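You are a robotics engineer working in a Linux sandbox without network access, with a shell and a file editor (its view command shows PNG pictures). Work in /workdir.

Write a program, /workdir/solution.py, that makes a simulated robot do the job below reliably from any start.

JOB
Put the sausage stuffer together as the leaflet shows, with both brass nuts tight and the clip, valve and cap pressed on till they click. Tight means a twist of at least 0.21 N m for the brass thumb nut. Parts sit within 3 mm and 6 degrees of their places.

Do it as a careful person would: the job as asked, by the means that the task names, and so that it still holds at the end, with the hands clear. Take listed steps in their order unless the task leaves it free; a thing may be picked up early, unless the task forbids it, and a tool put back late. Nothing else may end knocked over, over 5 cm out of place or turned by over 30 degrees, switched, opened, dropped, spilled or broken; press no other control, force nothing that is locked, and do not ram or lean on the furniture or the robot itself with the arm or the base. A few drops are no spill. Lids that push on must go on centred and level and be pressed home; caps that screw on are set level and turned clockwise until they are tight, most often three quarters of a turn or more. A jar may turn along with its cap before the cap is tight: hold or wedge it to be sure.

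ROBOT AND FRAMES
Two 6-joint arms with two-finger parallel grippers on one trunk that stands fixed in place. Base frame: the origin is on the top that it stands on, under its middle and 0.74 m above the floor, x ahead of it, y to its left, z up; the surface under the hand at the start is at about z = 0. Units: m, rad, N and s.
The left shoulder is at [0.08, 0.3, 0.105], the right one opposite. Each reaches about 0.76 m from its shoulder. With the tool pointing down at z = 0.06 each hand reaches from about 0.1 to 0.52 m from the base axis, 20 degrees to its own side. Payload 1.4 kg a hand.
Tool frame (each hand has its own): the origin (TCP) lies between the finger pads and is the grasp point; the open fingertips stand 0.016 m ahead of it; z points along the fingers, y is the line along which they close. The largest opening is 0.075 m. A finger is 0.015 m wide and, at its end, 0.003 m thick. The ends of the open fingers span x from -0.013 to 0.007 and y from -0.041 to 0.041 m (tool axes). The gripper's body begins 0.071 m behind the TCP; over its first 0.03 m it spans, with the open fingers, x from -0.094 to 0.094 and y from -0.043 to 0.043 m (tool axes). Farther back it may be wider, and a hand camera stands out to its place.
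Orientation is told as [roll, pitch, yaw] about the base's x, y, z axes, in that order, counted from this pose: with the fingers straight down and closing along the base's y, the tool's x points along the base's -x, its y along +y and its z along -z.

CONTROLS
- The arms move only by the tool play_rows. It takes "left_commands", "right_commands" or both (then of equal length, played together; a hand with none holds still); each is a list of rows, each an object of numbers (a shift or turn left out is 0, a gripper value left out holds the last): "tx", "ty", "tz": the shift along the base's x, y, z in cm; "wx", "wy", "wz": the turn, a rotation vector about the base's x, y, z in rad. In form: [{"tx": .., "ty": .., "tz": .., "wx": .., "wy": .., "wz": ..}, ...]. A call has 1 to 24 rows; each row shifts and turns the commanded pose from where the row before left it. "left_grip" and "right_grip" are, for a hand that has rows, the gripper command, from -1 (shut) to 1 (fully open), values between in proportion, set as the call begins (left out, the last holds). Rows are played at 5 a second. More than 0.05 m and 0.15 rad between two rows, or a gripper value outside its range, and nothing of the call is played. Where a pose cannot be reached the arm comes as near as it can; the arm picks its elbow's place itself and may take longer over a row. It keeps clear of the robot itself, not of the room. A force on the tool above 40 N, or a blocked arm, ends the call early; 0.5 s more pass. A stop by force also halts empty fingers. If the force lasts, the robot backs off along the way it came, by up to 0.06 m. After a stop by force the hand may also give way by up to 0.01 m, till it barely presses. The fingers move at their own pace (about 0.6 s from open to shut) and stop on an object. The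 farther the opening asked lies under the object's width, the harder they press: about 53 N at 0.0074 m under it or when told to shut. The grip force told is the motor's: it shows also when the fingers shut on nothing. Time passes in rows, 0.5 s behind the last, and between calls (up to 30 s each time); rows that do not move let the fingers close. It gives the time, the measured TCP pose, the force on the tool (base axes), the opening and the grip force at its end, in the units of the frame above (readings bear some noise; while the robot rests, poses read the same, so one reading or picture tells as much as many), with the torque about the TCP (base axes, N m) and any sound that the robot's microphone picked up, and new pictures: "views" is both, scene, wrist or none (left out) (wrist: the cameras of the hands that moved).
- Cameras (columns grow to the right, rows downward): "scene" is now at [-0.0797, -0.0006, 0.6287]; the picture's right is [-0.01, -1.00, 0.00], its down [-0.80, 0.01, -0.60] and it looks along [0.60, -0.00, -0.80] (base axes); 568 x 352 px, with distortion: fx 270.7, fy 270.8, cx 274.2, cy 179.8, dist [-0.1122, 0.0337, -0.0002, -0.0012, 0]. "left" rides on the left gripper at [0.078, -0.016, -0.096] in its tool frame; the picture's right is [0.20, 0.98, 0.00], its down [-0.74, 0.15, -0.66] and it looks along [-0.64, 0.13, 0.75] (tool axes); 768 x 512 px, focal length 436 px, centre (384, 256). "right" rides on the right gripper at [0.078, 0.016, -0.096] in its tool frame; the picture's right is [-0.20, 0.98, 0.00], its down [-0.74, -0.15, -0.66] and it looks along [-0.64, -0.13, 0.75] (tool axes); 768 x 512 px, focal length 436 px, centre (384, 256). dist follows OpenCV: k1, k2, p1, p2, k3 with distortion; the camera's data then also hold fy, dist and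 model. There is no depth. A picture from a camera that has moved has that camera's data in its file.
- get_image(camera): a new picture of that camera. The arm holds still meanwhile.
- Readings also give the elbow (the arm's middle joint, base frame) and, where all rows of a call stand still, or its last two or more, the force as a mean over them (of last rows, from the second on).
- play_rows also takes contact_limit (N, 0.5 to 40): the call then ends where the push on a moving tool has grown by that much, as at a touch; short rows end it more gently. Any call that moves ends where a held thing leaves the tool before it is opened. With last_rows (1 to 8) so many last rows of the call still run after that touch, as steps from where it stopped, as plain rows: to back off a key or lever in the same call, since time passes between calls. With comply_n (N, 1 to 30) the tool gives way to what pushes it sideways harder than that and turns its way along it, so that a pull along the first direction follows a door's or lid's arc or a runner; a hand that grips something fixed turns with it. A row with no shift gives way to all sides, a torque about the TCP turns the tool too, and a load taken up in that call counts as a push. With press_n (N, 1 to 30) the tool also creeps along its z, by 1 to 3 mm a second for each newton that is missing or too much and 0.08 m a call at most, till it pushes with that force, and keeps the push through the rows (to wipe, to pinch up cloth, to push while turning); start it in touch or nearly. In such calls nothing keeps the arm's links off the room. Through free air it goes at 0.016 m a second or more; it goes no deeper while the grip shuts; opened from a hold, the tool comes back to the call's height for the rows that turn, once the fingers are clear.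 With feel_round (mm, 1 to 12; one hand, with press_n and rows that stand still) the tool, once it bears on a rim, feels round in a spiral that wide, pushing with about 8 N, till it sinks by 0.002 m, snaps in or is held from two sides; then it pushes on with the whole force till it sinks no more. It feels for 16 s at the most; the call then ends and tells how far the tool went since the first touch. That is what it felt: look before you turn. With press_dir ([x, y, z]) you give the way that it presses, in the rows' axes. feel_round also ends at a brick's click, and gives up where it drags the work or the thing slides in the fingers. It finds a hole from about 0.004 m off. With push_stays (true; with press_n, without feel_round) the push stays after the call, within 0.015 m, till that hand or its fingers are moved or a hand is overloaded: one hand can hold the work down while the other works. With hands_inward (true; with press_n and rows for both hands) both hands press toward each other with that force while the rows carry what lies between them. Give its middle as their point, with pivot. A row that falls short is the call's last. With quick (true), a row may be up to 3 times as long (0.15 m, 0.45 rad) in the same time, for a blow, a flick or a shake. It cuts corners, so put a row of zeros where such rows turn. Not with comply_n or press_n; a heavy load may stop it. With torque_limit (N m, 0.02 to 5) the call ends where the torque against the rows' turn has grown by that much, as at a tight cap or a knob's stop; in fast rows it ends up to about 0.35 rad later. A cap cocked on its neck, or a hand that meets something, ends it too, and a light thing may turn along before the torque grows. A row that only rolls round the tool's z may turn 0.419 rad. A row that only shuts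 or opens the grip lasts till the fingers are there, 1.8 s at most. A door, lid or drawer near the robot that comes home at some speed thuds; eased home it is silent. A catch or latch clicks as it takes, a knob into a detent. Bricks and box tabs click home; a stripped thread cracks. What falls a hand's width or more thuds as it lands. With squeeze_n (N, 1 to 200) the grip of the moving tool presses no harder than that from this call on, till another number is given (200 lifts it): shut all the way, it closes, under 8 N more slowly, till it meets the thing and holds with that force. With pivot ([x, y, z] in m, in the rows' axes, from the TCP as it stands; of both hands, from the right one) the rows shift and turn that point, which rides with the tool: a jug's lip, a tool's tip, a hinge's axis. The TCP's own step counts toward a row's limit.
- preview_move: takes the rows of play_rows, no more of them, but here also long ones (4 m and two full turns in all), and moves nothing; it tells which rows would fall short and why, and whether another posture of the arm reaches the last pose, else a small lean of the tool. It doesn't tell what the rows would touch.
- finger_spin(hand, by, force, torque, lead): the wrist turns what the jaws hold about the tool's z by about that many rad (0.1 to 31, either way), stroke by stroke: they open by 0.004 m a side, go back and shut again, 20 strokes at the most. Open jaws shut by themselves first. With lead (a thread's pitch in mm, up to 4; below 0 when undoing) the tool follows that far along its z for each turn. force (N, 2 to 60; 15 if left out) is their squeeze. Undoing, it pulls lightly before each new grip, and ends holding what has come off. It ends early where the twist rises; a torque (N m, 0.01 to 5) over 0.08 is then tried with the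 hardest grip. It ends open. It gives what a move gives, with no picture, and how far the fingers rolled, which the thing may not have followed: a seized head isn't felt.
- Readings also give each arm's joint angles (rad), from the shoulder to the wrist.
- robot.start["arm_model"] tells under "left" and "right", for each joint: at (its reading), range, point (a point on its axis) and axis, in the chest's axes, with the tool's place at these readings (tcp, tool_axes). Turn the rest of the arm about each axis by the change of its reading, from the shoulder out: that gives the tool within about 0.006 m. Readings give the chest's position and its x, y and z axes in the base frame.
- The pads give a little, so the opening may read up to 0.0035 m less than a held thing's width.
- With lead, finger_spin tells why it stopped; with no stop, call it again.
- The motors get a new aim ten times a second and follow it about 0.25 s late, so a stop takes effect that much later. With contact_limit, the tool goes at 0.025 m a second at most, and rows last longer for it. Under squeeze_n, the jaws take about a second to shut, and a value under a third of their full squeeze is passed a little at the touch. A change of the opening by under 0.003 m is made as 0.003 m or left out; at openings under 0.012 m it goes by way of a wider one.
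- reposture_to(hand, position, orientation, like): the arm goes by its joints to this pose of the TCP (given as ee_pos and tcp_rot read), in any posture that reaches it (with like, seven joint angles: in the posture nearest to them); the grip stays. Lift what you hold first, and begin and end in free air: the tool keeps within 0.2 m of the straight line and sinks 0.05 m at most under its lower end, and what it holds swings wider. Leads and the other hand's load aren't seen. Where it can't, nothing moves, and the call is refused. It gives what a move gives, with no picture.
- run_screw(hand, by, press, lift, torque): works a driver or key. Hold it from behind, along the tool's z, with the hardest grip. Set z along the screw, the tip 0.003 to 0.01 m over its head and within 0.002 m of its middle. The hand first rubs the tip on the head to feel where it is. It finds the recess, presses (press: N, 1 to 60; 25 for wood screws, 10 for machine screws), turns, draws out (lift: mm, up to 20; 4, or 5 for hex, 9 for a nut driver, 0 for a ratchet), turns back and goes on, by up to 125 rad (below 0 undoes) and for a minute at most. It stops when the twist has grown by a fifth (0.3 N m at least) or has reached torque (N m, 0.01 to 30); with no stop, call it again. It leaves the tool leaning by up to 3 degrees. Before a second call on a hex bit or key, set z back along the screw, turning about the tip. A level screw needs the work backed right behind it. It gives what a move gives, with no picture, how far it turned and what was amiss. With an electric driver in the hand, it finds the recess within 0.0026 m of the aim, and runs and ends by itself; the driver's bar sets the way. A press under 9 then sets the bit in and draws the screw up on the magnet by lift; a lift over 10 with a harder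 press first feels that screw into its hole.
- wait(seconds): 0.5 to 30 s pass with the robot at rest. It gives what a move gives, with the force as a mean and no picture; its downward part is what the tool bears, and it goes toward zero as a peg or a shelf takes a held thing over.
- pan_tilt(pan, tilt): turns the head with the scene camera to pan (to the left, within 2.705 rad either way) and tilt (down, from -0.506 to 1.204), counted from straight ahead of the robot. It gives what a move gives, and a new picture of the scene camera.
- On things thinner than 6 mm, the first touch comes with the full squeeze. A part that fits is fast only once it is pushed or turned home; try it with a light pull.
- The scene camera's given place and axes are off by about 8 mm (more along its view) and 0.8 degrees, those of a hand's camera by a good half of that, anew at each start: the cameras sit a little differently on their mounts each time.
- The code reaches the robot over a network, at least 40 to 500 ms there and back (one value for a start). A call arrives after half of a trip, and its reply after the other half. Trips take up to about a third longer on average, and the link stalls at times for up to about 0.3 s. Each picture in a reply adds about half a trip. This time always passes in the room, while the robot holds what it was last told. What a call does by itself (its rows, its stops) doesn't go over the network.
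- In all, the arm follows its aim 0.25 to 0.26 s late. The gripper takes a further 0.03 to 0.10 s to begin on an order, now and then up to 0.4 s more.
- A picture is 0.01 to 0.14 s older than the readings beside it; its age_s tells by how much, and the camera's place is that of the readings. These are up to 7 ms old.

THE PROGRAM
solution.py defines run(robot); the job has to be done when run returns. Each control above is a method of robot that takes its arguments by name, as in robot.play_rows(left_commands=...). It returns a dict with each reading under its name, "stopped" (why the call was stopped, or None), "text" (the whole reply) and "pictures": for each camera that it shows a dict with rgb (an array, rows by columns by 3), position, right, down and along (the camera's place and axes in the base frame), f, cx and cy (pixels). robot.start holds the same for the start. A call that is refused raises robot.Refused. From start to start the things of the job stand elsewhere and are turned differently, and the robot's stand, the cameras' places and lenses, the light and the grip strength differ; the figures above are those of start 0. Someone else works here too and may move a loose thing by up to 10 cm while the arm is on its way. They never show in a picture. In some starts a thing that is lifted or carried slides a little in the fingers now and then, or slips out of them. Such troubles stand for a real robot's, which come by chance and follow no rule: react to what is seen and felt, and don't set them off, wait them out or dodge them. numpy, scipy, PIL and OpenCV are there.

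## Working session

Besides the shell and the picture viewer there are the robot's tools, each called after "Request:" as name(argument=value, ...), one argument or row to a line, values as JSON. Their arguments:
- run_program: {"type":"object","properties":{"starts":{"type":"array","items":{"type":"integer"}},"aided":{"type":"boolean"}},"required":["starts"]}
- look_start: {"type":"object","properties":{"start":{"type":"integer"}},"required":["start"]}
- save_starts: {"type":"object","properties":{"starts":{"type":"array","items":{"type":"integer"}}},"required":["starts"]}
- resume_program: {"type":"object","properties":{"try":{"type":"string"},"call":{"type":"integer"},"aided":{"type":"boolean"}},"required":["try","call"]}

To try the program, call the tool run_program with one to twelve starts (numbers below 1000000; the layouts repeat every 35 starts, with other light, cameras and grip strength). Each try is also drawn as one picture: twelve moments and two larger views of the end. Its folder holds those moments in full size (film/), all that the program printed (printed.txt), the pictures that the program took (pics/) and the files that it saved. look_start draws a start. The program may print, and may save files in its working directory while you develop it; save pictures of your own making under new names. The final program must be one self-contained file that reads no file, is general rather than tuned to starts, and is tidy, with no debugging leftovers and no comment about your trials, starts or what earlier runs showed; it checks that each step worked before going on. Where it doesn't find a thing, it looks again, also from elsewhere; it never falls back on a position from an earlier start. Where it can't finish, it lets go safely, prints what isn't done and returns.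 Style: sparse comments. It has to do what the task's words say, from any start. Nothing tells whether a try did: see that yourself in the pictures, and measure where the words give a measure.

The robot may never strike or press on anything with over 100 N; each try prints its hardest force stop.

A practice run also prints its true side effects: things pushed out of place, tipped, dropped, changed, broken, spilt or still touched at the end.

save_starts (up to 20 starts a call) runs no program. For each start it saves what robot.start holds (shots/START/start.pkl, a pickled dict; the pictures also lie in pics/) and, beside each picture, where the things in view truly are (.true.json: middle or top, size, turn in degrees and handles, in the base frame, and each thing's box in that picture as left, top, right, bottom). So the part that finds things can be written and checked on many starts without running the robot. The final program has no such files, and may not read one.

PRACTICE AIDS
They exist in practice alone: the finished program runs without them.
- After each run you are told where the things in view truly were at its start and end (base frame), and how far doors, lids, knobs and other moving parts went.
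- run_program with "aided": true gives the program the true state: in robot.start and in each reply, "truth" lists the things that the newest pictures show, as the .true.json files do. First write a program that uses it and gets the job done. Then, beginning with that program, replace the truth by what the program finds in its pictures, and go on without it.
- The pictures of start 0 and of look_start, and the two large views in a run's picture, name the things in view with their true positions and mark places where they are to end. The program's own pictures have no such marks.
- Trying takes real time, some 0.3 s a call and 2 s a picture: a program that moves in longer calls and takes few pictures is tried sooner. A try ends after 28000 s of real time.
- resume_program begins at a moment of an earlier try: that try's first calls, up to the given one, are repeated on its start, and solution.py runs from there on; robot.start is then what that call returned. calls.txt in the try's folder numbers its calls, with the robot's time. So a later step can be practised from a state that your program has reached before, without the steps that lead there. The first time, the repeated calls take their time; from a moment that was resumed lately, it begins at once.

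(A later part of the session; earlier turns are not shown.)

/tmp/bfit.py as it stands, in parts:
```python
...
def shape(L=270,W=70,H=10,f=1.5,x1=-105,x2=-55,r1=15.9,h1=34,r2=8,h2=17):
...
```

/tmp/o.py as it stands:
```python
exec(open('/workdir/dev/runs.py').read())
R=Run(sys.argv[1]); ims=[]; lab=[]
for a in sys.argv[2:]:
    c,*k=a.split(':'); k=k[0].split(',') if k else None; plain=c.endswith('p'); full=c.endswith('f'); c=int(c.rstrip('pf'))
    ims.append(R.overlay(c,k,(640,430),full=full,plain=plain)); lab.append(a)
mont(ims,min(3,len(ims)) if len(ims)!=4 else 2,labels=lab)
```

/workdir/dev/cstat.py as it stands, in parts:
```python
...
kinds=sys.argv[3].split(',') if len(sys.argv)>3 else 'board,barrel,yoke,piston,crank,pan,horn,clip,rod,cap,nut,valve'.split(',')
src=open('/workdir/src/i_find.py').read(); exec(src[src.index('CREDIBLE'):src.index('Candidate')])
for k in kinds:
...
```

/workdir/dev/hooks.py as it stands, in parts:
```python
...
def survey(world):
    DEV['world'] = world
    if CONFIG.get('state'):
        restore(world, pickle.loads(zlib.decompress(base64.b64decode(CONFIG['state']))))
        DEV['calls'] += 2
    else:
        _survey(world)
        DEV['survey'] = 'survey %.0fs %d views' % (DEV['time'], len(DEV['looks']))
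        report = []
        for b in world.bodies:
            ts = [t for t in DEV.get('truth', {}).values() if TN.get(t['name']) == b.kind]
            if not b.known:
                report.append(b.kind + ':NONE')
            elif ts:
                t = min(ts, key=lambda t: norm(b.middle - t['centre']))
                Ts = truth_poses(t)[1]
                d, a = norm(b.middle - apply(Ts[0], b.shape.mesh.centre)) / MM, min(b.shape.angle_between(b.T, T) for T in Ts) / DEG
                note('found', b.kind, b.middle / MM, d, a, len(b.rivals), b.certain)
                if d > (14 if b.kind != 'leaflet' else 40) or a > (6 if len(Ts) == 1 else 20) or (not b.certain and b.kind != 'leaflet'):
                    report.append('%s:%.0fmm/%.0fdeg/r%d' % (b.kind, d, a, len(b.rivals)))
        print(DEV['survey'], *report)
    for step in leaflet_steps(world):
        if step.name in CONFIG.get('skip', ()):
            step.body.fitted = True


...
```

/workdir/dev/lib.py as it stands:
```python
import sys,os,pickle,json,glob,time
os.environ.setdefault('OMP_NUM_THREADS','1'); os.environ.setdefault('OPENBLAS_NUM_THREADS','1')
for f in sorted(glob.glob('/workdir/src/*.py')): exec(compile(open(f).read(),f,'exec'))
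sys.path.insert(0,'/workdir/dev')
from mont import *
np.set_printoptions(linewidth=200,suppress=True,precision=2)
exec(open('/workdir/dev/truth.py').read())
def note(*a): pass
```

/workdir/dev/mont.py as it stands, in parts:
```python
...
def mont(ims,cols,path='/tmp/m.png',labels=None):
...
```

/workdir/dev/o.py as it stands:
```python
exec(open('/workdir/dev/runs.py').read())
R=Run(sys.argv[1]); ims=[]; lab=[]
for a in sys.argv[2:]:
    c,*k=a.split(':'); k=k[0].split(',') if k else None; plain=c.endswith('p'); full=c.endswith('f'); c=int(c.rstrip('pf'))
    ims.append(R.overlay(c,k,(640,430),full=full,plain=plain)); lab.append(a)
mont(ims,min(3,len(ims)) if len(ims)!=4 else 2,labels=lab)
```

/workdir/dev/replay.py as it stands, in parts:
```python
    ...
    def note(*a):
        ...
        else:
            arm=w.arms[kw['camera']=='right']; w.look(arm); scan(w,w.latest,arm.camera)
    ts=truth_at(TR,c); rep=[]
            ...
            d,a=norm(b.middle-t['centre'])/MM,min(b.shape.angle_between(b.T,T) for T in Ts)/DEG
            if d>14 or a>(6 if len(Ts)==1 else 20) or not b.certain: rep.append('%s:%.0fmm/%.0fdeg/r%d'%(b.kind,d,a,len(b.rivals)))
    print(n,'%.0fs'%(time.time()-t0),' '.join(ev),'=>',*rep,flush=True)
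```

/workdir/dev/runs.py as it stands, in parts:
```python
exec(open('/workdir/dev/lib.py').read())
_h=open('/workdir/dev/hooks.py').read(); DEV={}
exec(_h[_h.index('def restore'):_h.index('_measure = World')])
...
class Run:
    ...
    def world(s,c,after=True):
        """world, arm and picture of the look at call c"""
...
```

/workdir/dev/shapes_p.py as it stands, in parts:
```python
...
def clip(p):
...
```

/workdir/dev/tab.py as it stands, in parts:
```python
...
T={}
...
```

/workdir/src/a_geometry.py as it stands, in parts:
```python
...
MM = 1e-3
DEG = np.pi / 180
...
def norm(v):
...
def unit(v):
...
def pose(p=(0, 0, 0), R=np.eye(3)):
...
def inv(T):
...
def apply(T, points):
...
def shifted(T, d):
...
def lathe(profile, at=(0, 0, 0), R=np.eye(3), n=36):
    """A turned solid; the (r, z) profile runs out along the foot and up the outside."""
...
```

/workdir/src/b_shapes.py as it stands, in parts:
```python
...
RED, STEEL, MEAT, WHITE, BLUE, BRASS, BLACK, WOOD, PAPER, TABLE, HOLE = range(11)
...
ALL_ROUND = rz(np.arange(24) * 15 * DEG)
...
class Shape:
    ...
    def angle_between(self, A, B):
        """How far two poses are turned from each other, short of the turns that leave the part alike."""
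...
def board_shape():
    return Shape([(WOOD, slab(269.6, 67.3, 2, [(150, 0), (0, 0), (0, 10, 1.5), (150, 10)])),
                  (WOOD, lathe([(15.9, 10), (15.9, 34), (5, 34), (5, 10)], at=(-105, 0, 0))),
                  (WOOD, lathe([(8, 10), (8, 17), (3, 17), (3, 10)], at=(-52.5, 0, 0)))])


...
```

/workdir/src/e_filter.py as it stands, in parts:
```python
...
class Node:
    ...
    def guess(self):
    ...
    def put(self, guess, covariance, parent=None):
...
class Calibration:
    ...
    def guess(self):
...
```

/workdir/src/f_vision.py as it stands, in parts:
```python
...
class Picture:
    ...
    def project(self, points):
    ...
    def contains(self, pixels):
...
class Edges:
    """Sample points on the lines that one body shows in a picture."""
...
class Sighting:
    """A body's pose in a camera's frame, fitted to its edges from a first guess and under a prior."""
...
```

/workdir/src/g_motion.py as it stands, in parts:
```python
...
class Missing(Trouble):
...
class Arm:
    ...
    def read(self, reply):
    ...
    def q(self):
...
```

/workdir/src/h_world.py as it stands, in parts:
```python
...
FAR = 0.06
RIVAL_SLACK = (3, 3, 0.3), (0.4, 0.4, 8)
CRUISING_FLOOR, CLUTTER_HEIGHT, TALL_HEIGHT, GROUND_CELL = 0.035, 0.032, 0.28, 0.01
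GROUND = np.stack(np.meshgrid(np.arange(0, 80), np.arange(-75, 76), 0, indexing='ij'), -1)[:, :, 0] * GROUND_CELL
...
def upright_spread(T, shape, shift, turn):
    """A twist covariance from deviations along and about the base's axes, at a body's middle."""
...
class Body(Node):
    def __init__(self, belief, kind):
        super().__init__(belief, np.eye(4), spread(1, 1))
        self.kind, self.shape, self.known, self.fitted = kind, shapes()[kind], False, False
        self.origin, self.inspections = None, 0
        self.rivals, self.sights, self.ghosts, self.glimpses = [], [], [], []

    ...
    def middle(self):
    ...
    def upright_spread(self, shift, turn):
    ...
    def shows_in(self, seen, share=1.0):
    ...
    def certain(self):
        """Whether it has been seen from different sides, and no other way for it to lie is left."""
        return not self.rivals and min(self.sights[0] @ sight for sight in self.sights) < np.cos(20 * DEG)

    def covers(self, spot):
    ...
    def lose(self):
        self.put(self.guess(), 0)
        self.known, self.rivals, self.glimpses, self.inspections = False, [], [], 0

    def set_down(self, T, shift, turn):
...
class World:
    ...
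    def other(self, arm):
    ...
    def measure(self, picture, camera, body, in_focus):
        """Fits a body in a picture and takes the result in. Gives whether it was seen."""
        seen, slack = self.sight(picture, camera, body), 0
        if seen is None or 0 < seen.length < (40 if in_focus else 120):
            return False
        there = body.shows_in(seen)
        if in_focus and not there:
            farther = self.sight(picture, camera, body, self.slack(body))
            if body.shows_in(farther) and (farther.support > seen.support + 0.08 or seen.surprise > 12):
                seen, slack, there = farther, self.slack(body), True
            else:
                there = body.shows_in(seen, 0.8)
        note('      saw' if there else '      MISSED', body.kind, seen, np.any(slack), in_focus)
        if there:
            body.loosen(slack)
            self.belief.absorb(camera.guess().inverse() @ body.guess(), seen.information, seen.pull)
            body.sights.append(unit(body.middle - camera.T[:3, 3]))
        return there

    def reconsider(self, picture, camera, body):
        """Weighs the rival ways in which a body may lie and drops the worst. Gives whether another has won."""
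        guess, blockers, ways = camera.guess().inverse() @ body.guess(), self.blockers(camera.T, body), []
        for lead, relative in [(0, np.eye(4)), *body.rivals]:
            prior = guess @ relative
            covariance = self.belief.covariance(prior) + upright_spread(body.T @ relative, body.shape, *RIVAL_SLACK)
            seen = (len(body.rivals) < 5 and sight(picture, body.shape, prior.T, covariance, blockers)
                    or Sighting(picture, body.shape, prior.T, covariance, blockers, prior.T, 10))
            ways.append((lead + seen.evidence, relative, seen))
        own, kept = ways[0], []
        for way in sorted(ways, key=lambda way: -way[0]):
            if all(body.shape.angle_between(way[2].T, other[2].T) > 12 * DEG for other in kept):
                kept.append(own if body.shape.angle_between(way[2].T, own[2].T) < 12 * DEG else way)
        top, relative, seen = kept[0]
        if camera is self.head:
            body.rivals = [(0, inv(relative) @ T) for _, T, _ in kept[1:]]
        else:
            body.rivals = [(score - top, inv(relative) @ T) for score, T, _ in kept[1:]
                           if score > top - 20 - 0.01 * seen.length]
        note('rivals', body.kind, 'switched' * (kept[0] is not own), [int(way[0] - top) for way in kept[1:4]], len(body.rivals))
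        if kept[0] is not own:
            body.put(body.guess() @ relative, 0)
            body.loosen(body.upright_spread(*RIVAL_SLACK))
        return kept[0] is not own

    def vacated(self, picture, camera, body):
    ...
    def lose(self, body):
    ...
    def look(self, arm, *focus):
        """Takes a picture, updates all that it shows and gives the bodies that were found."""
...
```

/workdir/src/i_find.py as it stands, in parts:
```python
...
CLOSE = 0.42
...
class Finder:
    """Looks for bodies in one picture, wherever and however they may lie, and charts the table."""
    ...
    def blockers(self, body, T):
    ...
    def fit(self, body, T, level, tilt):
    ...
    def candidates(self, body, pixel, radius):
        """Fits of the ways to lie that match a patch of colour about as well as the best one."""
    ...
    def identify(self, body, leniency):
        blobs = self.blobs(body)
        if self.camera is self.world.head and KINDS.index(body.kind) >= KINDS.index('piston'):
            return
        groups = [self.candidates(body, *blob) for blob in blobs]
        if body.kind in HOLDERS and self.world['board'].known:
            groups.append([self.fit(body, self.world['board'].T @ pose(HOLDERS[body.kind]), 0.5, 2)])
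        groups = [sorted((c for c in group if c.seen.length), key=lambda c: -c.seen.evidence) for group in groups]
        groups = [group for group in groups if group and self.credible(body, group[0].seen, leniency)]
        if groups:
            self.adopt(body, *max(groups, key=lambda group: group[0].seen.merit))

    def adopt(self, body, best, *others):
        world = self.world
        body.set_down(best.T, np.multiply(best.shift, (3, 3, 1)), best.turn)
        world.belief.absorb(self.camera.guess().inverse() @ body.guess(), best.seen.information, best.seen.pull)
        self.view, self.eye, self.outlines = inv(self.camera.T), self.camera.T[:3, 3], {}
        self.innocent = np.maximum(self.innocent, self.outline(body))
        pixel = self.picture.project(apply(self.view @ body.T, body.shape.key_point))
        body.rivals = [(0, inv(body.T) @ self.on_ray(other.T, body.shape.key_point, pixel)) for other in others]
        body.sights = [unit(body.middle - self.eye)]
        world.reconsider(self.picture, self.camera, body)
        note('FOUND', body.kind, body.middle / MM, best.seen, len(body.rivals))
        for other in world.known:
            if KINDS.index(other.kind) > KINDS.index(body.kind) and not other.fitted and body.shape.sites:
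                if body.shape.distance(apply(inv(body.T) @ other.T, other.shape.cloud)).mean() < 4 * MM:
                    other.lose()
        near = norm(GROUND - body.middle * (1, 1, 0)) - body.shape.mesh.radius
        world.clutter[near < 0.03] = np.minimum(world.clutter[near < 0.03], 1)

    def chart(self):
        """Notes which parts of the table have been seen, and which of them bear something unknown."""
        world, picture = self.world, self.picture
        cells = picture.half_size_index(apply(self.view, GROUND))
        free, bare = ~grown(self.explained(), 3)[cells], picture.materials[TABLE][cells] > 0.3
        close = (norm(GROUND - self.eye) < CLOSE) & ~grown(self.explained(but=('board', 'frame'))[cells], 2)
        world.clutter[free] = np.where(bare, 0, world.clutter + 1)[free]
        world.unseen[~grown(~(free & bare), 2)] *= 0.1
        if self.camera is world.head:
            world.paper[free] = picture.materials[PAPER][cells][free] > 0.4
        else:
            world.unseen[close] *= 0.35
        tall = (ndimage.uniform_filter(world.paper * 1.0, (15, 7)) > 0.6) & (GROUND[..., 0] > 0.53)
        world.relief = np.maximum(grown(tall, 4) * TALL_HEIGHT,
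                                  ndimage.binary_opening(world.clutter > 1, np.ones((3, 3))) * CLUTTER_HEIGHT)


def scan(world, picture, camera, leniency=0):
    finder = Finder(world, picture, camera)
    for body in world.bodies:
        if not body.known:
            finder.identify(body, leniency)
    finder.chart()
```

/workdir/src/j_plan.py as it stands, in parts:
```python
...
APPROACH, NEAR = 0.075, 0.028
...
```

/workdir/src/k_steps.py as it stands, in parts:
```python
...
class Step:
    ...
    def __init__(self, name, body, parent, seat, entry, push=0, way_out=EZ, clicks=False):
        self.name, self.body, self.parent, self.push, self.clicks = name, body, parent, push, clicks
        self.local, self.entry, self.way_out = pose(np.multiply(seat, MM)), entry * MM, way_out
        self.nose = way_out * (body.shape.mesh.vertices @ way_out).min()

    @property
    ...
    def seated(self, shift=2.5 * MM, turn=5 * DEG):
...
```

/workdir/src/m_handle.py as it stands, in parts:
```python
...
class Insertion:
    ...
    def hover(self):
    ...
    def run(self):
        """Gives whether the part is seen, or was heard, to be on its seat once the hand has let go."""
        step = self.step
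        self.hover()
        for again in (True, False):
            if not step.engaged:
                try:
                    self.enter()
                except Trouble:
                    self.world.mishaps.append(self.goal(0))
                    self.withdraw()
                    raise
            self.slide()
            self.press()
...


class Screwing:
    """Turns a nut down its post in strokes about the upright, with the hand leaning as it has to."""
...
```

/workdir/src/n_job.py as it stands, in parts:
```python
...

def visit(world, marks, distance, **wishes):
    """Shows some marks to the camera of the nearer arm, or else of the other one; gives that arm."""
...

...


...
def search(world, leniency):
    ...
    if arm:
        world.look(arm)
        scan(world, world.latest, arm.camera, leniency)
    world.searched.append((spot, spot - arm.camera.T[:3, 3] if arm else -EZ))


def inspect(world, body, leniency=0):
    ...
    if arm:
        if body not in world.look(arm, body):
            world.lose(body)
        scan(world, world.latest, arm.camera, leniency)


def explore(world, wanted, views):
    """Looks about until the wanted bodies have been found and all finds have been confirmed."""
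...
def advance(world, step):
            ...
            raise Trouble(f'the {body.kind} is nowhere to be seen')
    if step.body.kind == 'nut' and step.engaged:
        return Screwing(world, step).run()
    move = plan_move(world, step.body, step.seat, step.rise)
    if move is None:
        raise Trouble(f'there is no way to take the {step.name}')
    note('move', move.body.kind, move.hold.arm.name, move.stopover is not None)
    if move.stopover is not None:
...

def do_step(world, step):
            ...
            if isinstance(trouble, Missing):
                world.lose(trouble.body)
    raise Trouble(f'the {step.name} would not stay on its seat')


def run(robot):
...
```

View /tmp/m.png

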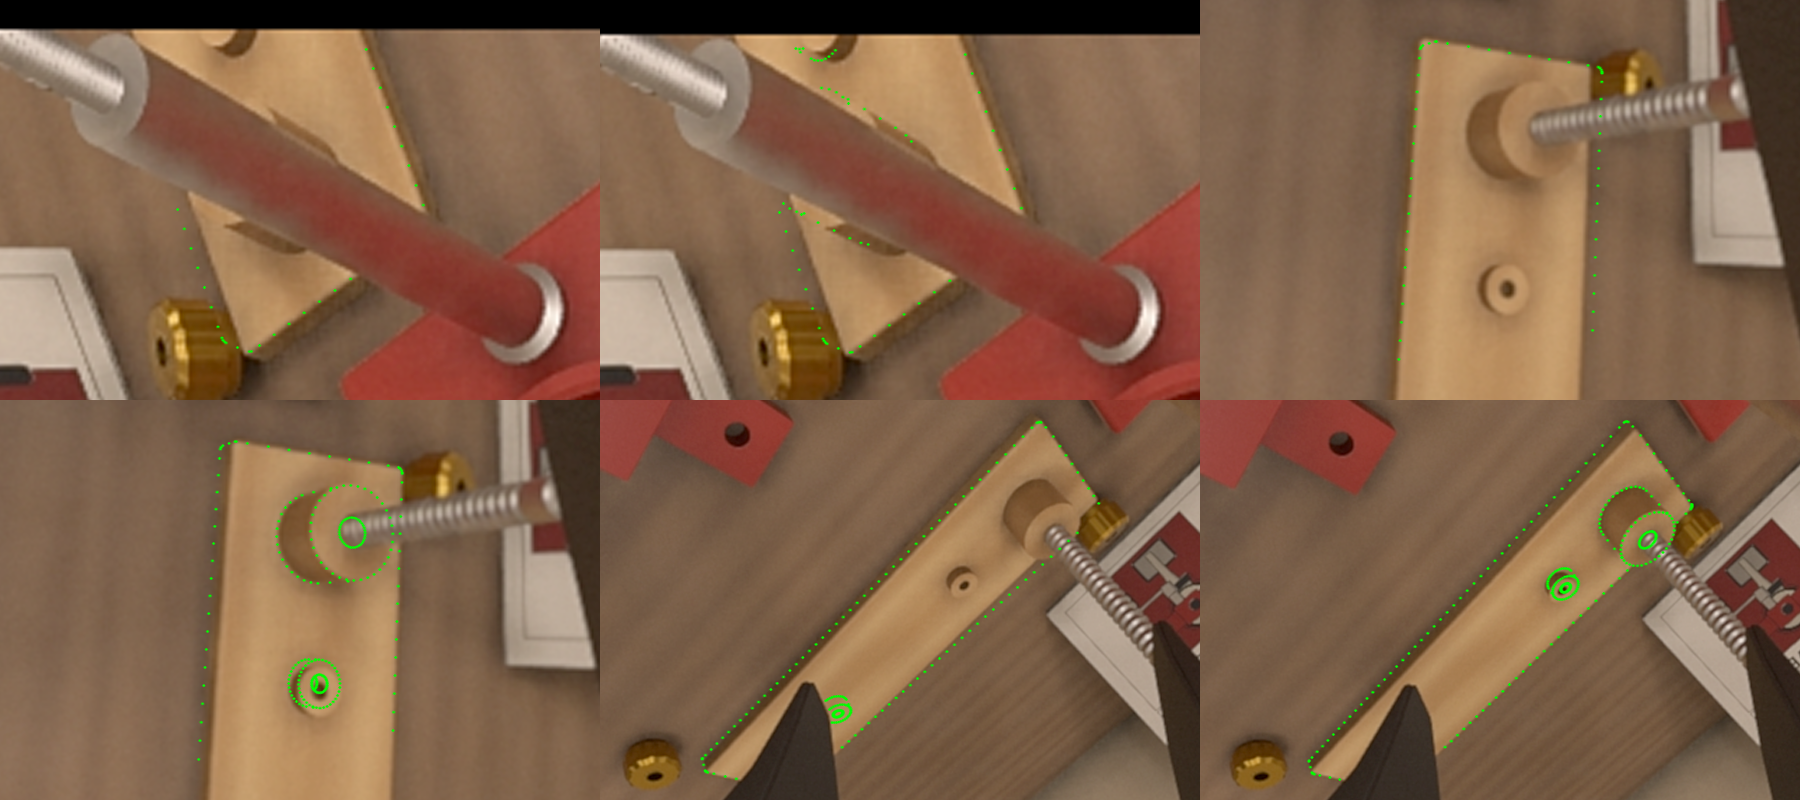

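```bash
cd /workdir && cat > /tmp/yaw.py <<'E'
exec(open('/workdir/dev/runs.py').read())
np.set_printoptions(linewidth=200,suppress=True)
kind=sys.argv[1]
for n in sys.argv[2:]:
    R=Run(n); last=R.world(max(R.looks))[0][kind]
    print(n,'yaw %.0f'%(np.arctan2(last.T[1,0],last.T[0,0])/DEG),last.middle)
    for c in sorted(R.looks):
        w,arm,pic=R.world(c); b=w[kind]
        if not b.known or b.shape.angle_between(b.T,last.T)>10*DEG and 0: continue
        T0=b.T.copy(); T0[:3,:3]=last.T[:3,:3]
        if norm(b.T[:3,3]-last.T[:3,3])>0.02: continue
        V=inv(arm.camera.T); bl=w.blockers(arm.camera.T,b)
        if Edges(pic,b.shape.mesh,V@T0,bl).length.sum()<300: continue
        cov=upright_spread(T0,b.shape,*RIVAL_SLACK)
        S=[Sighting(pic,b.shape,V@T0@pose(R=Q),cov,bl,V@T0@pose(R=Q),10) for Q in ALL_ROUND]
        e=np.array([s.evidence for s in S]); eye=apply(inv(T0),arm.camera.T[:3,3])
        print(c,'d %.2f az %4.0f sup %.2f len %4d'%(norm(eye),np.arctan2(eye[0],-eye[1])/DEG,S[0].support,S[0].length),(e-e[0]).astype(int))
E
python3 /tmp/yaw.py barrel 28.3 28.2 28.21 28.33 > /tmp/r1.txt & python3 /tmp/yaw.py piston 28.3 28.2 28.21 > /tmp/r2.txt; wait; cat /tmp/r1.txt /tmp/r2.txt; python3 dev/tab.py | grep -A1 "filled barrel" | cut -c1-900
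```

```text
28.3 yaw -122 [0.44 0.25 0.05]
160 d 0.28 az  -36 sup 0.60 len 2139 [   0 -218 -229 -251 -263 -283 -247 -230 -228 -236 -231 -838 -257 -257 -276 -295 -327 -360 -388 -388 -380 -315 -287 -241]
28.2 yaw -86 [0.35 0.32 0.05]
80 d 0.25 az   -8 sup 0.48 len 1389 [   0 -304 -328 -293 -288 -238 -234 -188 -168 -147 -131 -132 -129 -127 -113 -133 -128 -123 -118 -129  -97 -119 -179 -135]
83 d 0.38 az  -32 sup 0.54 len 1252 [   0  -82  -99  -94 -129 -113 -118 -101  -46  -37  -34  -36 -116 -109 -121 -121 -130 -151 -179 -179 -153 -119  -91  -72]
93 d 0.68 az   79 sup 0.60 len  501 [   0   -6  -29  -71  -92  -95  -98 -116 -112  -88  -73  -76  -57  -43  -35  -38  -26  -26  -25  -23  -30  -22  -55  -20]
143 d 0.30 az  -21 sup 0.54 len 1754 [   0 -213 -217 -192 -213 -221 -208 -209 -172 -174 -176 -174 -178 -181 -195 -198 -228 -246 -261 -294 -307 -199 -189 -173]
28.21 yaw 116 [0.43 0.13 0.05]
74 d 0.25 az   98 sup 0.68 len 1336 [   0 -131 -197 -312 -380 -303 -293 -251 -241 -228 -228 -191 -188 -181 -159 -161 -141 -157 -160 -150 -150 -140 -115 -139]
89 d 0.33 az  118 sup 0.59 len  577 [   0  -23 -120  -93 -158 -245 -165 -115 -123 -109 -113 -131 -124  -86  -69  -58  -67  -56  -32  -25  -26  -24  -46  -43]
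111 d 0.32 az   41 sup 0.53 len 1116 [   0 -316 -313 -337 -345 -343 -324 -330 -334 -324 -333 -327 -336 -334 -329 -337 -333 -339 -301 -300 -318 -278 -292 -265]
28.33 yaw 5 [0.19 0.16 0.05]
180 d 0.27 az  130 sup 0.74 len 1746 [   0  -32  -40  -86 -115 -129 -190 -160 -114  -53  -58 -100 -126 -123 -145  -70  -52  -54  -14  -55  -54  -52  -52  -52]
28.3 yaw -160 [0.29 0.42 0.02]
45 d 0.33 az   40 sup 0.77 len  712 [  0 -10 -12 -12 -10 -11 -10  -9 -12 -10 -11 -12 -11 -14 -12 -11 -10 -12 -11 -12 -13 -10 -10  -5]
62 d 0.31 az -134 sup 0.69 len  780 [  0  -8 -11 -10  -5  -5 -14 -11  -7  -3  -9  -8 -11  -8  -6  -7  -8  -7  -9  -7  -8  -8 -12  -9]
66 d 0.30 az   16 sup 0.82 len  879 [  0 -17 -17 -15 -17 -16 -14 -16 -13 -14 -18 -17 -16 -16 -15 -15 -19 -17 -16 -14 -18 -16 -14 -12]
92 d 0.36 az -124 sup 0.74 len  549 [ 0  0  3  2  4  3  0  1  3  1  3  4 -3 -1  1 -1  1  0  0 -2  3  5  5  1]
96 d 0.30 az   35 sup 0.76 len  826 [  0 -11 -13  -9  -9 -10 -10  -6 -11 -10 -14 -14 -10 -14  -9 -12 -12 -11 -13 -12 -14 -13 -14  -1]
143 d 0.30 az -134 sup 0.68 len  803 [  0  -5 -12 -10 -14 -12 -11 -11  -8  -9 -11 -11 -11 -13 -12 -10 -13 -11 -16 -11  -7  -7 -15 -10]
157 d 0.40 az  129 sup 0.74 len  306 [0 2 2 2 2 2 0 0 0 0 0 0 0 0 1 2 3 5 1 3 1 3 2 7]
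28.2 yaw 4 [0.44 0.46 0.02]
59 d 0.31 az -139 sup 0.85 len  778 [  0  -8 -13 -12 -10 -12 -13 -11 -11 -11 -11 -15 -14 -12 -13 -15 -15 -12 -12 -12 -13 -11 -14 -12]
69 d 0.30 az -139 sup 0.86 len  805 [  0  -4 -11 -10 -10 -13 -11 -14  -9 -12 -14 -12 -11 -11  -9 -12 -11 -11 -10 -12 -10 -11 -10 -13]
83 d 0.42 az  -93 sup 0.80 len  511 [ 0  0 -5 -4 -3 -3  0  0 -4  0 -3 -5 -4 -3 -3 -3  0 -2 -5 -2 -3 -7 -3  0]
143 d 0.36 az  -82 sup 0.82 len  744 [ 0 -5 -1 -1 -4 -6 -1 -6 -6 -2 -4 -3 -7 -6 -3 -4 -4 -5 -3 -6 -6 -4 -2 -9]
28.21 yaw 118 [0.17 0.29 0.02]
143 d 0.20 az   43 sup 0.79 len 1266 [  0 -17 -21 -19 -18 -13 -24 -16 -21 -18 -19 -11 -20 -17 -18 -16 -19 -16 -20 -18 -20 -14 -17  -8]
146 d 0.21 az -170 sup 0.72 len 1197 [  0 -16 -23 -25 -22 -27 -26 -26 -20 -32 -26 -28 -20 -21 -23 -26 -24 -26 -22 -30 -23 -25 -24 -26]
filled barrel {(0.079, 0.092, 0.095)}
  0:467,246,48,-77 | 1:466,231,48,-95 | 2:350,322,48,-86 | 3:430,242,48,-123 | 4:289,162,48,-76 | 5:469,150,48,-73 | 6:384,334,48,-102 | 7:370,215,48,-103 | 8:322,317,48,179 | 9:463,134,48,-108 | 10:322,117,48,35 | 11:414,252,48,-111 | 12:425,221,48,-92 | 13:587,460,48,31 | 14:294,126,48,86 | 15:441,275,48,179 | 16:338,427,48,114 | 17:290,216,48,41 | 18:431,196,48,-150 | 19:445,239,48,177 | 20:418,229,48,-166 | 21:442,129,48,115 | 22:566,562,48,-171 | 23:462,223,48,98 | 24:358,327,48,-140 | 25:354,411,48,-13 | 26:431,406,48,-88 | 27:442,54,48,-26 | 29:443,354,48,-23 | 30:379,309,48,-178 | 31:440,174,48,-56 | 32:219,12,48,6 | 33:184,163,48,6 | 34:443,387,48,-112
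--
Counter({'brass thumb nut': 67, 'drying arm': 65, 'stuffer frame': 34, 'filled barrel': 34, 'gear yoke': 34, 'toothed rod': 34, 'air valve': 34, 'rod cap': 34, 'piston': 33, 'drip pan': 32, 'stuffing horn': 32, 'crank': 32, 'horn clip': 31, 'parts board': 23, 'broccoli rabe bundle': 17, 'dowel rest': 5, 'serving board': 3})
```

```bash
cd /workdir && python3 - <<'E'
import sys; sys.path.insert(0,'dev'); from sub import *
sub('src/b_shapes.py',"(WOOD, lathe([(8, 10), (8, 17), (3, 17), (3, 10)], at=(-52.5, 0, 0)))])","(WOOD, lathe([(8, 10), (8, 17), (3, 17), (3, 10)], at=(-52.5, 0, 0)))], key=(WOOD, (0, 0, 10)))")
sub('src/h_world.py',
'''        """Whether it has been seen from different sides, and no other way for it to lie is left."""
        return not self.rivals and min(self.sights[0] @ sight for sight in self.sights) < np.cos(20 * DEG)
''','''        """Whether it has been reviewed from different sides, and no other way for it to lie is left."""
        return not self.rivals and any(a @ b < np.cos(20 * DEG) for a, b in itertools.combinations(self.sights, 2))
''',
'''            body.sights.append(unit(body.middle - camera.T[:3, 3]))
''','',
"RIVAL_SLACK = (3, 3, 0.3), (0.4, 0.4, 8)\n","RIVAL_SLACK, RIVAL_MARGIN = ((3, 3, 0.3), (0.4, 0.4, 8)), 28\n",
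'''        if camera is self.head:
            body.rivals = [(0, inv(relative) @ T) for _, T, _ in kept[1:]]
        else:
            body.rivals = [(score - top, inv(relative) @ T) for score, T, _ in kept[1:]
                           if score > top - 20 - 0.01 * seen.length]
''','''        if camera is self.head:
            kept = [(max(score, top - RIVAL_MARGIN / 2), T, fit) for score, T, fit in kept]
        elif not body.shows_in(seen):
            return False
        body.rivals = [(score - top, inv(relative) @ T) for score, T, _ in kept[1:] if score > top - RIVAL_MARGIN]
''',
"        note('rivals', body.kind, 'switched' * (kept[0] is not own),","        note('rivals', body.kind, 'switched' * (seen is not own[2]),",
'''        if kept[0] is not own:
            body.put(''','''        if seen is not own[2]:
            body.put(''',
"        return kept[0] is not own\n","        return seen is not own[2]\n",
"        self.known, self.rivals, self.glimpses, self.inspections = False, [], [], 0\n","        self.known, self.rivals, self.sights, self.glimpses, self.inspections = False, [], [], [], 0\n")
sub('src/i_find.py',
'''        body.sights = [unit(body.middle - self.eye)]
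''','''        body.sights = [] if self.camera is world.head else [unit(body.middle - self.eye)]
''',
'''    def chart(self):''','''    def review(self, body):
        """Tries all ways to lie once more against a body that is well in view."""
        picture, mesh, T = self.picture, body.shape.mesh, self.view @ body.T
        shown, whole = (Edges(picture, mesh, T, *rest).length.sum() for rest in ([self.blockers(body, body.T)], [[], True]))
        if shown < 0.55 * whole or norm(body.middle - self.eye) > CLOSE + mesh.radius:
            return
        body.sights.append(unit(body.middle - self.eye))
        if body.kind != 'rod':
            others = self.candidates(body, picture.project(apply(T, body.shape.key_point)), 0)
            body.rivals += [(-1.2 * RIVAL_MARGIN, inv(body.T) @ other.T) for other in others]
            if self.world.reconsider(picture, self.camera, body):
                self.world.measure(picture, self.camera, body, True)

    def chart(self):''',
'''def scan(world, picture, camera, leniency=0):
    finder = Finder(world, picture, camera)
    for body in world.bodies:
        if not body.known:
            finder.identify(body, leniency)
''','''def scan(world, picture, camera, leniency=0, found=()):
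    finder = Finder(world, picture, camera)
    for body in world.bodies:
        if not body.known:
            finder.identify(body, leniency)
        elif body in found and (body.doubtful or body.kind == 'board' and not world['rod'].known):
            finder.review(body)
''')
E
grep -n "scan(\|certain\|sights" src/*.py
```

```text
src/e_filter.py:59:    """An uncertain pose relative to a parent, or to the base frame."""
src/f_vision.py:271:    """Searches a picture for a body within the uncertainty of its pose; None if it is out of view."""
src/h_world.py:37:        self.rivals, self.sights, self.ghosts, self.glimpses = [], [], [], []
src/h_world.py:52:    def certain(self):
src/h_world.py:54:        return not self.rivals and any(a @ b < np.cos(20 * DEG) for a, b in itertools.combinations(self.sights, 2))
src/h_world.py:61:        self.known, self.rivals, self.sights, self.glimpses, self.inspections = False, [], [], [], 0
src/h_world.py:197:        if not body.certain:
src/i_find.py:159:        body.sights = [] if self.camera is world.head else [unit(body.middle - self.eye)]
src/i_find.py:175:        body.sights.append(unit(body.middle - self.eye))
src/i_find.py:199:def scan(world, picture, camera, leniency=0, found=()):
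src/j_plan.py:110:    sights = np.einsum('nij,nj->ni', R, rays)
src/j_plan.py:111:    tools = pose(middle - sights * distance * grid[:, 4:] - R @ arm.camera.local[:3, 3], R)
src/j_plan.py:113:    cost += 1.5 * (grid[:, 4] - 1) + abs(grid[:, 3]) + 2 * (sights[:, 2] + 0.72) ** 2
src/j_plan.py:115:        cost += 2.5 * (sights @ unit(direction)) ** 2
src/n_job.py:11:    scan(world, picture, world.head, leniency)
src/n_job.py:53:        scan(world, world.latest, arm.camera, leniency)
src/n_job.py:61:                unlike=body.sights[-4:], subject=body)
src/n_job.py:66:        scan(world, world.latest, arm.camera, leniency)
src/n_job.py:72:        doubtful = [body for body in world.known if body.kind != 'leaflet' and not body.certain and body.inspections < 3]
src/n_job.py:91:            scan(world, world.latest, arm.camera)
```

```bash
cd /workdir && python3 - <<'E'
import sys; sys.path.insert(0,'dev'); from sub import *
sub('src/h_world.py',
'''    def certain(self):
        """Whether it has been reviewed from different sides, and no other way for it to lie is left."""
        return not self.rivals and any(a @ b < np.cos(20 * DEG) for a, b in itertools.combinations(self.sights, 2))
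''','''    def doubtful(self):
        """Whether it has yet to be reviewed from another side, or might lie in another way."""
        twice = any(a @ b < np.cos(20 * DEG) for a, b in itertools.combinations(self.sights, 2))
        return self.kind != 'leaflet' and self.parent is None and (bool(self.rivals) or not twice)
''','if not body.certain:','if body.doubtful:',
"self.origin, self.inspections = None, 0","self.origin, self.step, self.inspections = None, None, 0")
sub('src/k_steps.py',"        self.nose = way_out * (body.shape.mesh.vertices @ way_out).min()\n","        self.nose, self.tried = way_out * (body.shape.mesh.vertices @ way_out).min(), False\n        body.step = self\n")
sub('src/m_handle.py',"        step = self.step\n        self.hover()\n","        step = self.step\n        self.hover()\n        step.tried = True\n",
'''        if body not in world.look(arm, body):
            raise Missing(body)
        goal = body.T @ hold.tool
''','''        if body not in world.look(arm, body):
            raise Missing(body)
        if distance == NEAR and body.parent is None:
            Finder(world, world.latest, arm.camera).review(body)
        goal = body.T @ hold.tool
''')
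sub('src/i_find.py',
'''        groups = [sorted((c for''','''        if body.step and body.step.tried and body.step.parent.known:
            groups.append([self.fit(body, shifted(body.step.seat, t * body.step.entry * body.step.out), 4, 3)
                           for t in (0, 0.5, 1)])
        groups = [sorted((c for''',
'''        if body.kind != 'rod':
            others''','''        if body.kind != 'rod' and body.middle[2] < body.shape.mesh.radius + 0.02:
            others''')
sub('src/n_job.py',
'''def visit(world''','''def look_about(world, arm, *focus, leniency=0):
    found = world.look(arm, *focus)
    for body in set(focus) - found:
        world.lose(body)
    scan(world, world.latest, arm.camera, leniency, found)


def visit(world''',
'''        world.look(arm)
        scan(world, world.latest, arm.camera, leniency)
''','''        look_about(world, arm, leniency=leniency)
''',
'''        if body not in world.look(arm, body):
            world.lose(body)
        scan(world, world.latest, arm.camera, leniency)
''','''        look_about(world, arm, body, leniency=leniency)
''',
"if body.kind != 'leaflet' and not body.certain and body.inspections < 3]","if body.doubtful and body.inspections < 3]",
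'''            world.look(arm)
            scan(world, world.latest, arm.camera)
''','''            look_about(world, arm)
''',
'''                world.lose(trouble.body)
''','''                world.lose(trouble.body)
            step.body.sights, step.body.inspections = step.body.sights[-1:], 0
''')
sub('dev/hooks.py','b.certain)','not b.doubtful)',"(not b.certain and b.kind != 'leaflet')","b.doubtful")
sub('dev/replay.py','not b.certain','b.doubtful','w.look(arm); scan(w,w.latest,arm.camera)','look_about(w,arm)')
E
(python3 dev/replay.py 28.20 28.2 > /tmp/r1.txt &  python3 dev/replay.py 28.26 28.3 > /tmp/r2.txt; wait); cat /tmp/r1.txt /tmp/r2.txt
```

```text
28.20 128s 0+frame 0+leaflet 0+yoke 5~board 5+board 15~clip 15+clip 15+rod 16~clip 19+nut 19+nut 22+crank 22+cap 28+barrel 28+piston 80+horn 91+pan 129+valve => nut:2mm/31deg/r0 valve:3mm/6deg/r0
28.2 148s 0+frame 0+leaflet 0+board 0+yoke 5+barrel 8+pan 8+horn 14+nut 18+rod 21+crank 21+nut 27+piston 53+valve 132+cap 155+clip => valve:2mm/3deg/r0
28.26 177s 0+frame 0+leaflet 0+board 0+yoke 6+barrel 9+horn 9+valve 16-BOARD 16+nut 20+board 20+rod 33+piston 55+cap 55+nut 59~cap 68~cap 75+crank 95+clip 98-BARREL 108+pan 116+barrel => frame:9mm/0deg/r0 crank:10mm/0deg/r0 cap:11mm/86deg/r1
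28.3 93s 0+frame 0+leaflet 0+board 5+barrel 5+yoke 15+rod 15+nut 19+cap 19+nut 24+pan 32+piston 32+horn 56+clip 70+crank 101+valve =>
```

```bash
cd /workdir && grep -n "look_about\|doubtful\|\.tried" src/*.py && python3 dev/tab.py 2>/dev/null | grep -A1 "rod cap" | cut -c1-1000; python3 dev/o.py 28.26 55:cap 59:cap 68:cap 55p:cap 59p:cap 68p:cap; ls -la /tmp/m.png
```

```text
src/h_world.py:52:    def doubtful(self):
src/h_world.py:198:        if body.doubtful:
src/i_find.py:146:        if body.step and body.step.tried and body.step.parent.known:
src/i_find.py:207:        elif body in found and (body.doubtful or body.kind == 'board' and not world['rod'].known):
src/k_steps.py:11:        self.nose, self.tried = way_out * (body.shape.mesh.vertices @ way_out).min(), False
src/m_handle.py:308:        step.tried = True
src/n_job.py:14:def look_about(world, arm, *focus, leniency=0):
src/n_job.py:59:        look_about(world, arm, leniency=leniency)
src/n_job.py:70:        look_about(world, arm, body, leniency=leniency)
src/n_job.py:76:        doubtful = [body for body in world.known if body.doubtful and body.inspections < 3]
src/n_job.py:78:        if missing and (not doubtful or count < 8 or count % 3 == 0):
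src/n_job.py:80:        elif doubtful:
src/n_job.py:81:            inspect(world, min(doubtful, key=lambda body: min(norm(body.middle - a.T[:3, 3]) for a in world.arms)),
src/n_job.py:94:            look_about(world, arm)
rod cap {(0.022, 0.022, 0.021)}
  0:361,-167,11,161 | 1:357,-329,11,79 | 2:639,-167,11,132 | 3:503,-238,11,-83 | 4:389,-136,11,74 | 5:357,-231,11,12 | 6:499,-147,11,9 | 7:368,-149,11,-148 | 8:543,-226,11,-169 | 9:506,-286,11,-112 | 10:430,-167,11,147 | 11:235,-112,11,73 | 12:491,-253,21,58 | 13:336,-227,11,-140 | 14:402,80,11,-151 | 15:548,-250,11,-8 | 16:291,61,11,-151 | 17:346,-149,11,31 | 18:385,-197,11,113 | 19:338,-347,11,116 | 20:265,-102,11,-163 | 21:205,-177,11,107 | 22:563,-10,11,-130 | 23:557,-353,11,93 | 24:532,-153,11,-76,t98 | 25:229,-77,11,-13 | 26:398,-129,21,51 | 27:512,-205,11,-80 | 29:357,32,11,157 | 30:351,-166,11,103 | 31:537,-302,11,159 | 32:578,-334,11,166 | 33:499,-174,11,144 | 34:569,-245,11,-107
--
Counter({'brass thumb nut': 67, 'drying arm': 65, 'stuffer frame': 34, 'filled barrel': 34, 'gear yoke': 34, 'toothed rod': 34, 'air valve': 34, 'rod cap': 34, 'piston': 33, 'drip pan': 32, 'stuffing horn': 32, 'crank': 32, 'horn clip': 31, 'parts board': 23, 'broccoli rabe bundle': 17, 'dowel rest': 5, 'serving board': 3})
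-rw-r--r-- 1 agent agent 1491956 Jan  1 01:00 /tmp/m.pngTraceback (most recent call last):
  File "/workdir/dev/o.py", line 5, in <module>
    ims.append(R.overlay(c,k,(640,430),full=full,plain=plain)); lab.append(a)
               ~~~~~~~~~^^^^^^^^^^^^^^^^^^^^^^^^^^^^^^^^^^^^^
  File "<string>", line 45, in overlay
ValueError: need at least one array to concatenate
```

```bash
cd /workdir && cat > dev/crop.py <<'E'
"""crop.py RUN x,y,z(mm) half(mm) calls... : plain crops round a point"""
exec(open('/workdir/dev/runs.py').read())
R=Run(sys.argv[1]); p=np.array(eval(sys.argv[2]))*MM; h=float(sys.argv[3])*MM; ims=[]; lab=[]
for c in (map(int,sys.argv[4:]) if sys.argv[4:] else sorted(R.looks)):
    w,arm,pic=R.world(c); q=apply(inv(arm.camera.T),p); px=pic.project(q)
    if q[2]<0.03 or not pic.contains(px) or (not sys.argv[4:] and q[2]>0.4): continue
    r=pic.f*h/q[2]; M=np.array([[150/r,0,150-px[0]*150/r],[0,150/r,150-px[1]*150/r]])
    ims.append(np.clip(cv2.warpAffine(pic.rgb,M,(300,300),flags=cv2.INTER_CUBIC)*1.5,0,255).astype(np.uint8)); lab.append('%d d%.2f'%(c,q[2]))
mont(ims[:15],5,labels=lab[:15]); print(lab)
E
python3 dev/crop.py 28.26 398,-129,21 35; ls -la /tmp/m.png; python3 - <<'E'
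import json,glob
for f in sorted(glob.glob('/workdir/runs/028_start26/*')): print(f)
E
```

```text
['20 d0.38', '37 d0.40', '55 d0.30', '59 d0.24', '112 d0.38']
-rw-r--r-- 1 agent agent 401485 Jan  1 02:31 /tmp/m.png
/workdir/runs/028_start26/calls.txt
/workdir/runs/028_start26/film
/workdir/runs/028_start26/film.png
/workdir/runs/028_start26/log.pkl
/workdir/runs/028_start26/log.txt
/workdir/runs/028_start26/looks.pkl
/workdir/runs/028_start26/pics
/workdir/runs/028_start26/printed.txt
/workdir/runs/028_start26/solution.py
/workdir/runs/028_start26/state_0123_drip_pan.pkl
/workdir/runs/028_start26/state_0123_end.pkl
```

View /tmp/m.png

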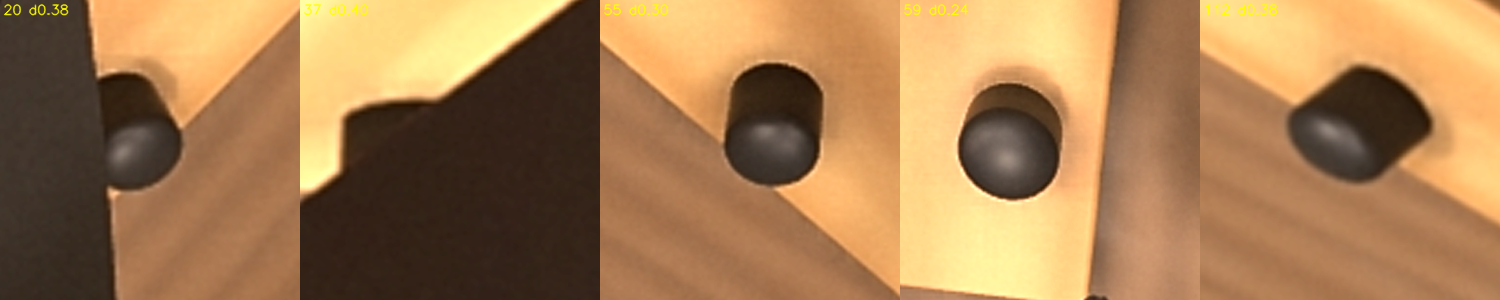

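```bash
cd /workdir && python3 - <<'E'
import sys; sys.path.insert(0,'dev'); from sub import *
sub('src/n_job.py',
'''    if step.body.kind == 'nut' and step.engaged:
        return Screwing(world, step).run()
''','''    if step.body.kind == 'nut' and step.engaged:
        return Screwing(world, step).run()
    if step.tried and step.seated() and not step.clicks:
        step.body.put(step.body.guess(), 0, step.parent)
        return True
''')
E
./build.py setbacks=6 && cat dev/l.sh
```

```text
#!/bin/bash
# l.sh RUN [from-pattern] [all]
if [[ $1 == *.* ]]; then f=$(printf /workdir/runs/%03d_start%s/log.txt ${1%.*} ${1#*.}); else f=$(ls -d /workdir/runs/$1*|head -1)/log.txt; fi
if [ -n "$3" ]; then cat $f; else grep -v "saw \|found \|^ *\^\|^ *~\|^    [a-zA-Z_]" $f; fi | sed -n "/${2:-.}/,\$p" | sed 's/File "solution.py", //' | cut -c1-170
```

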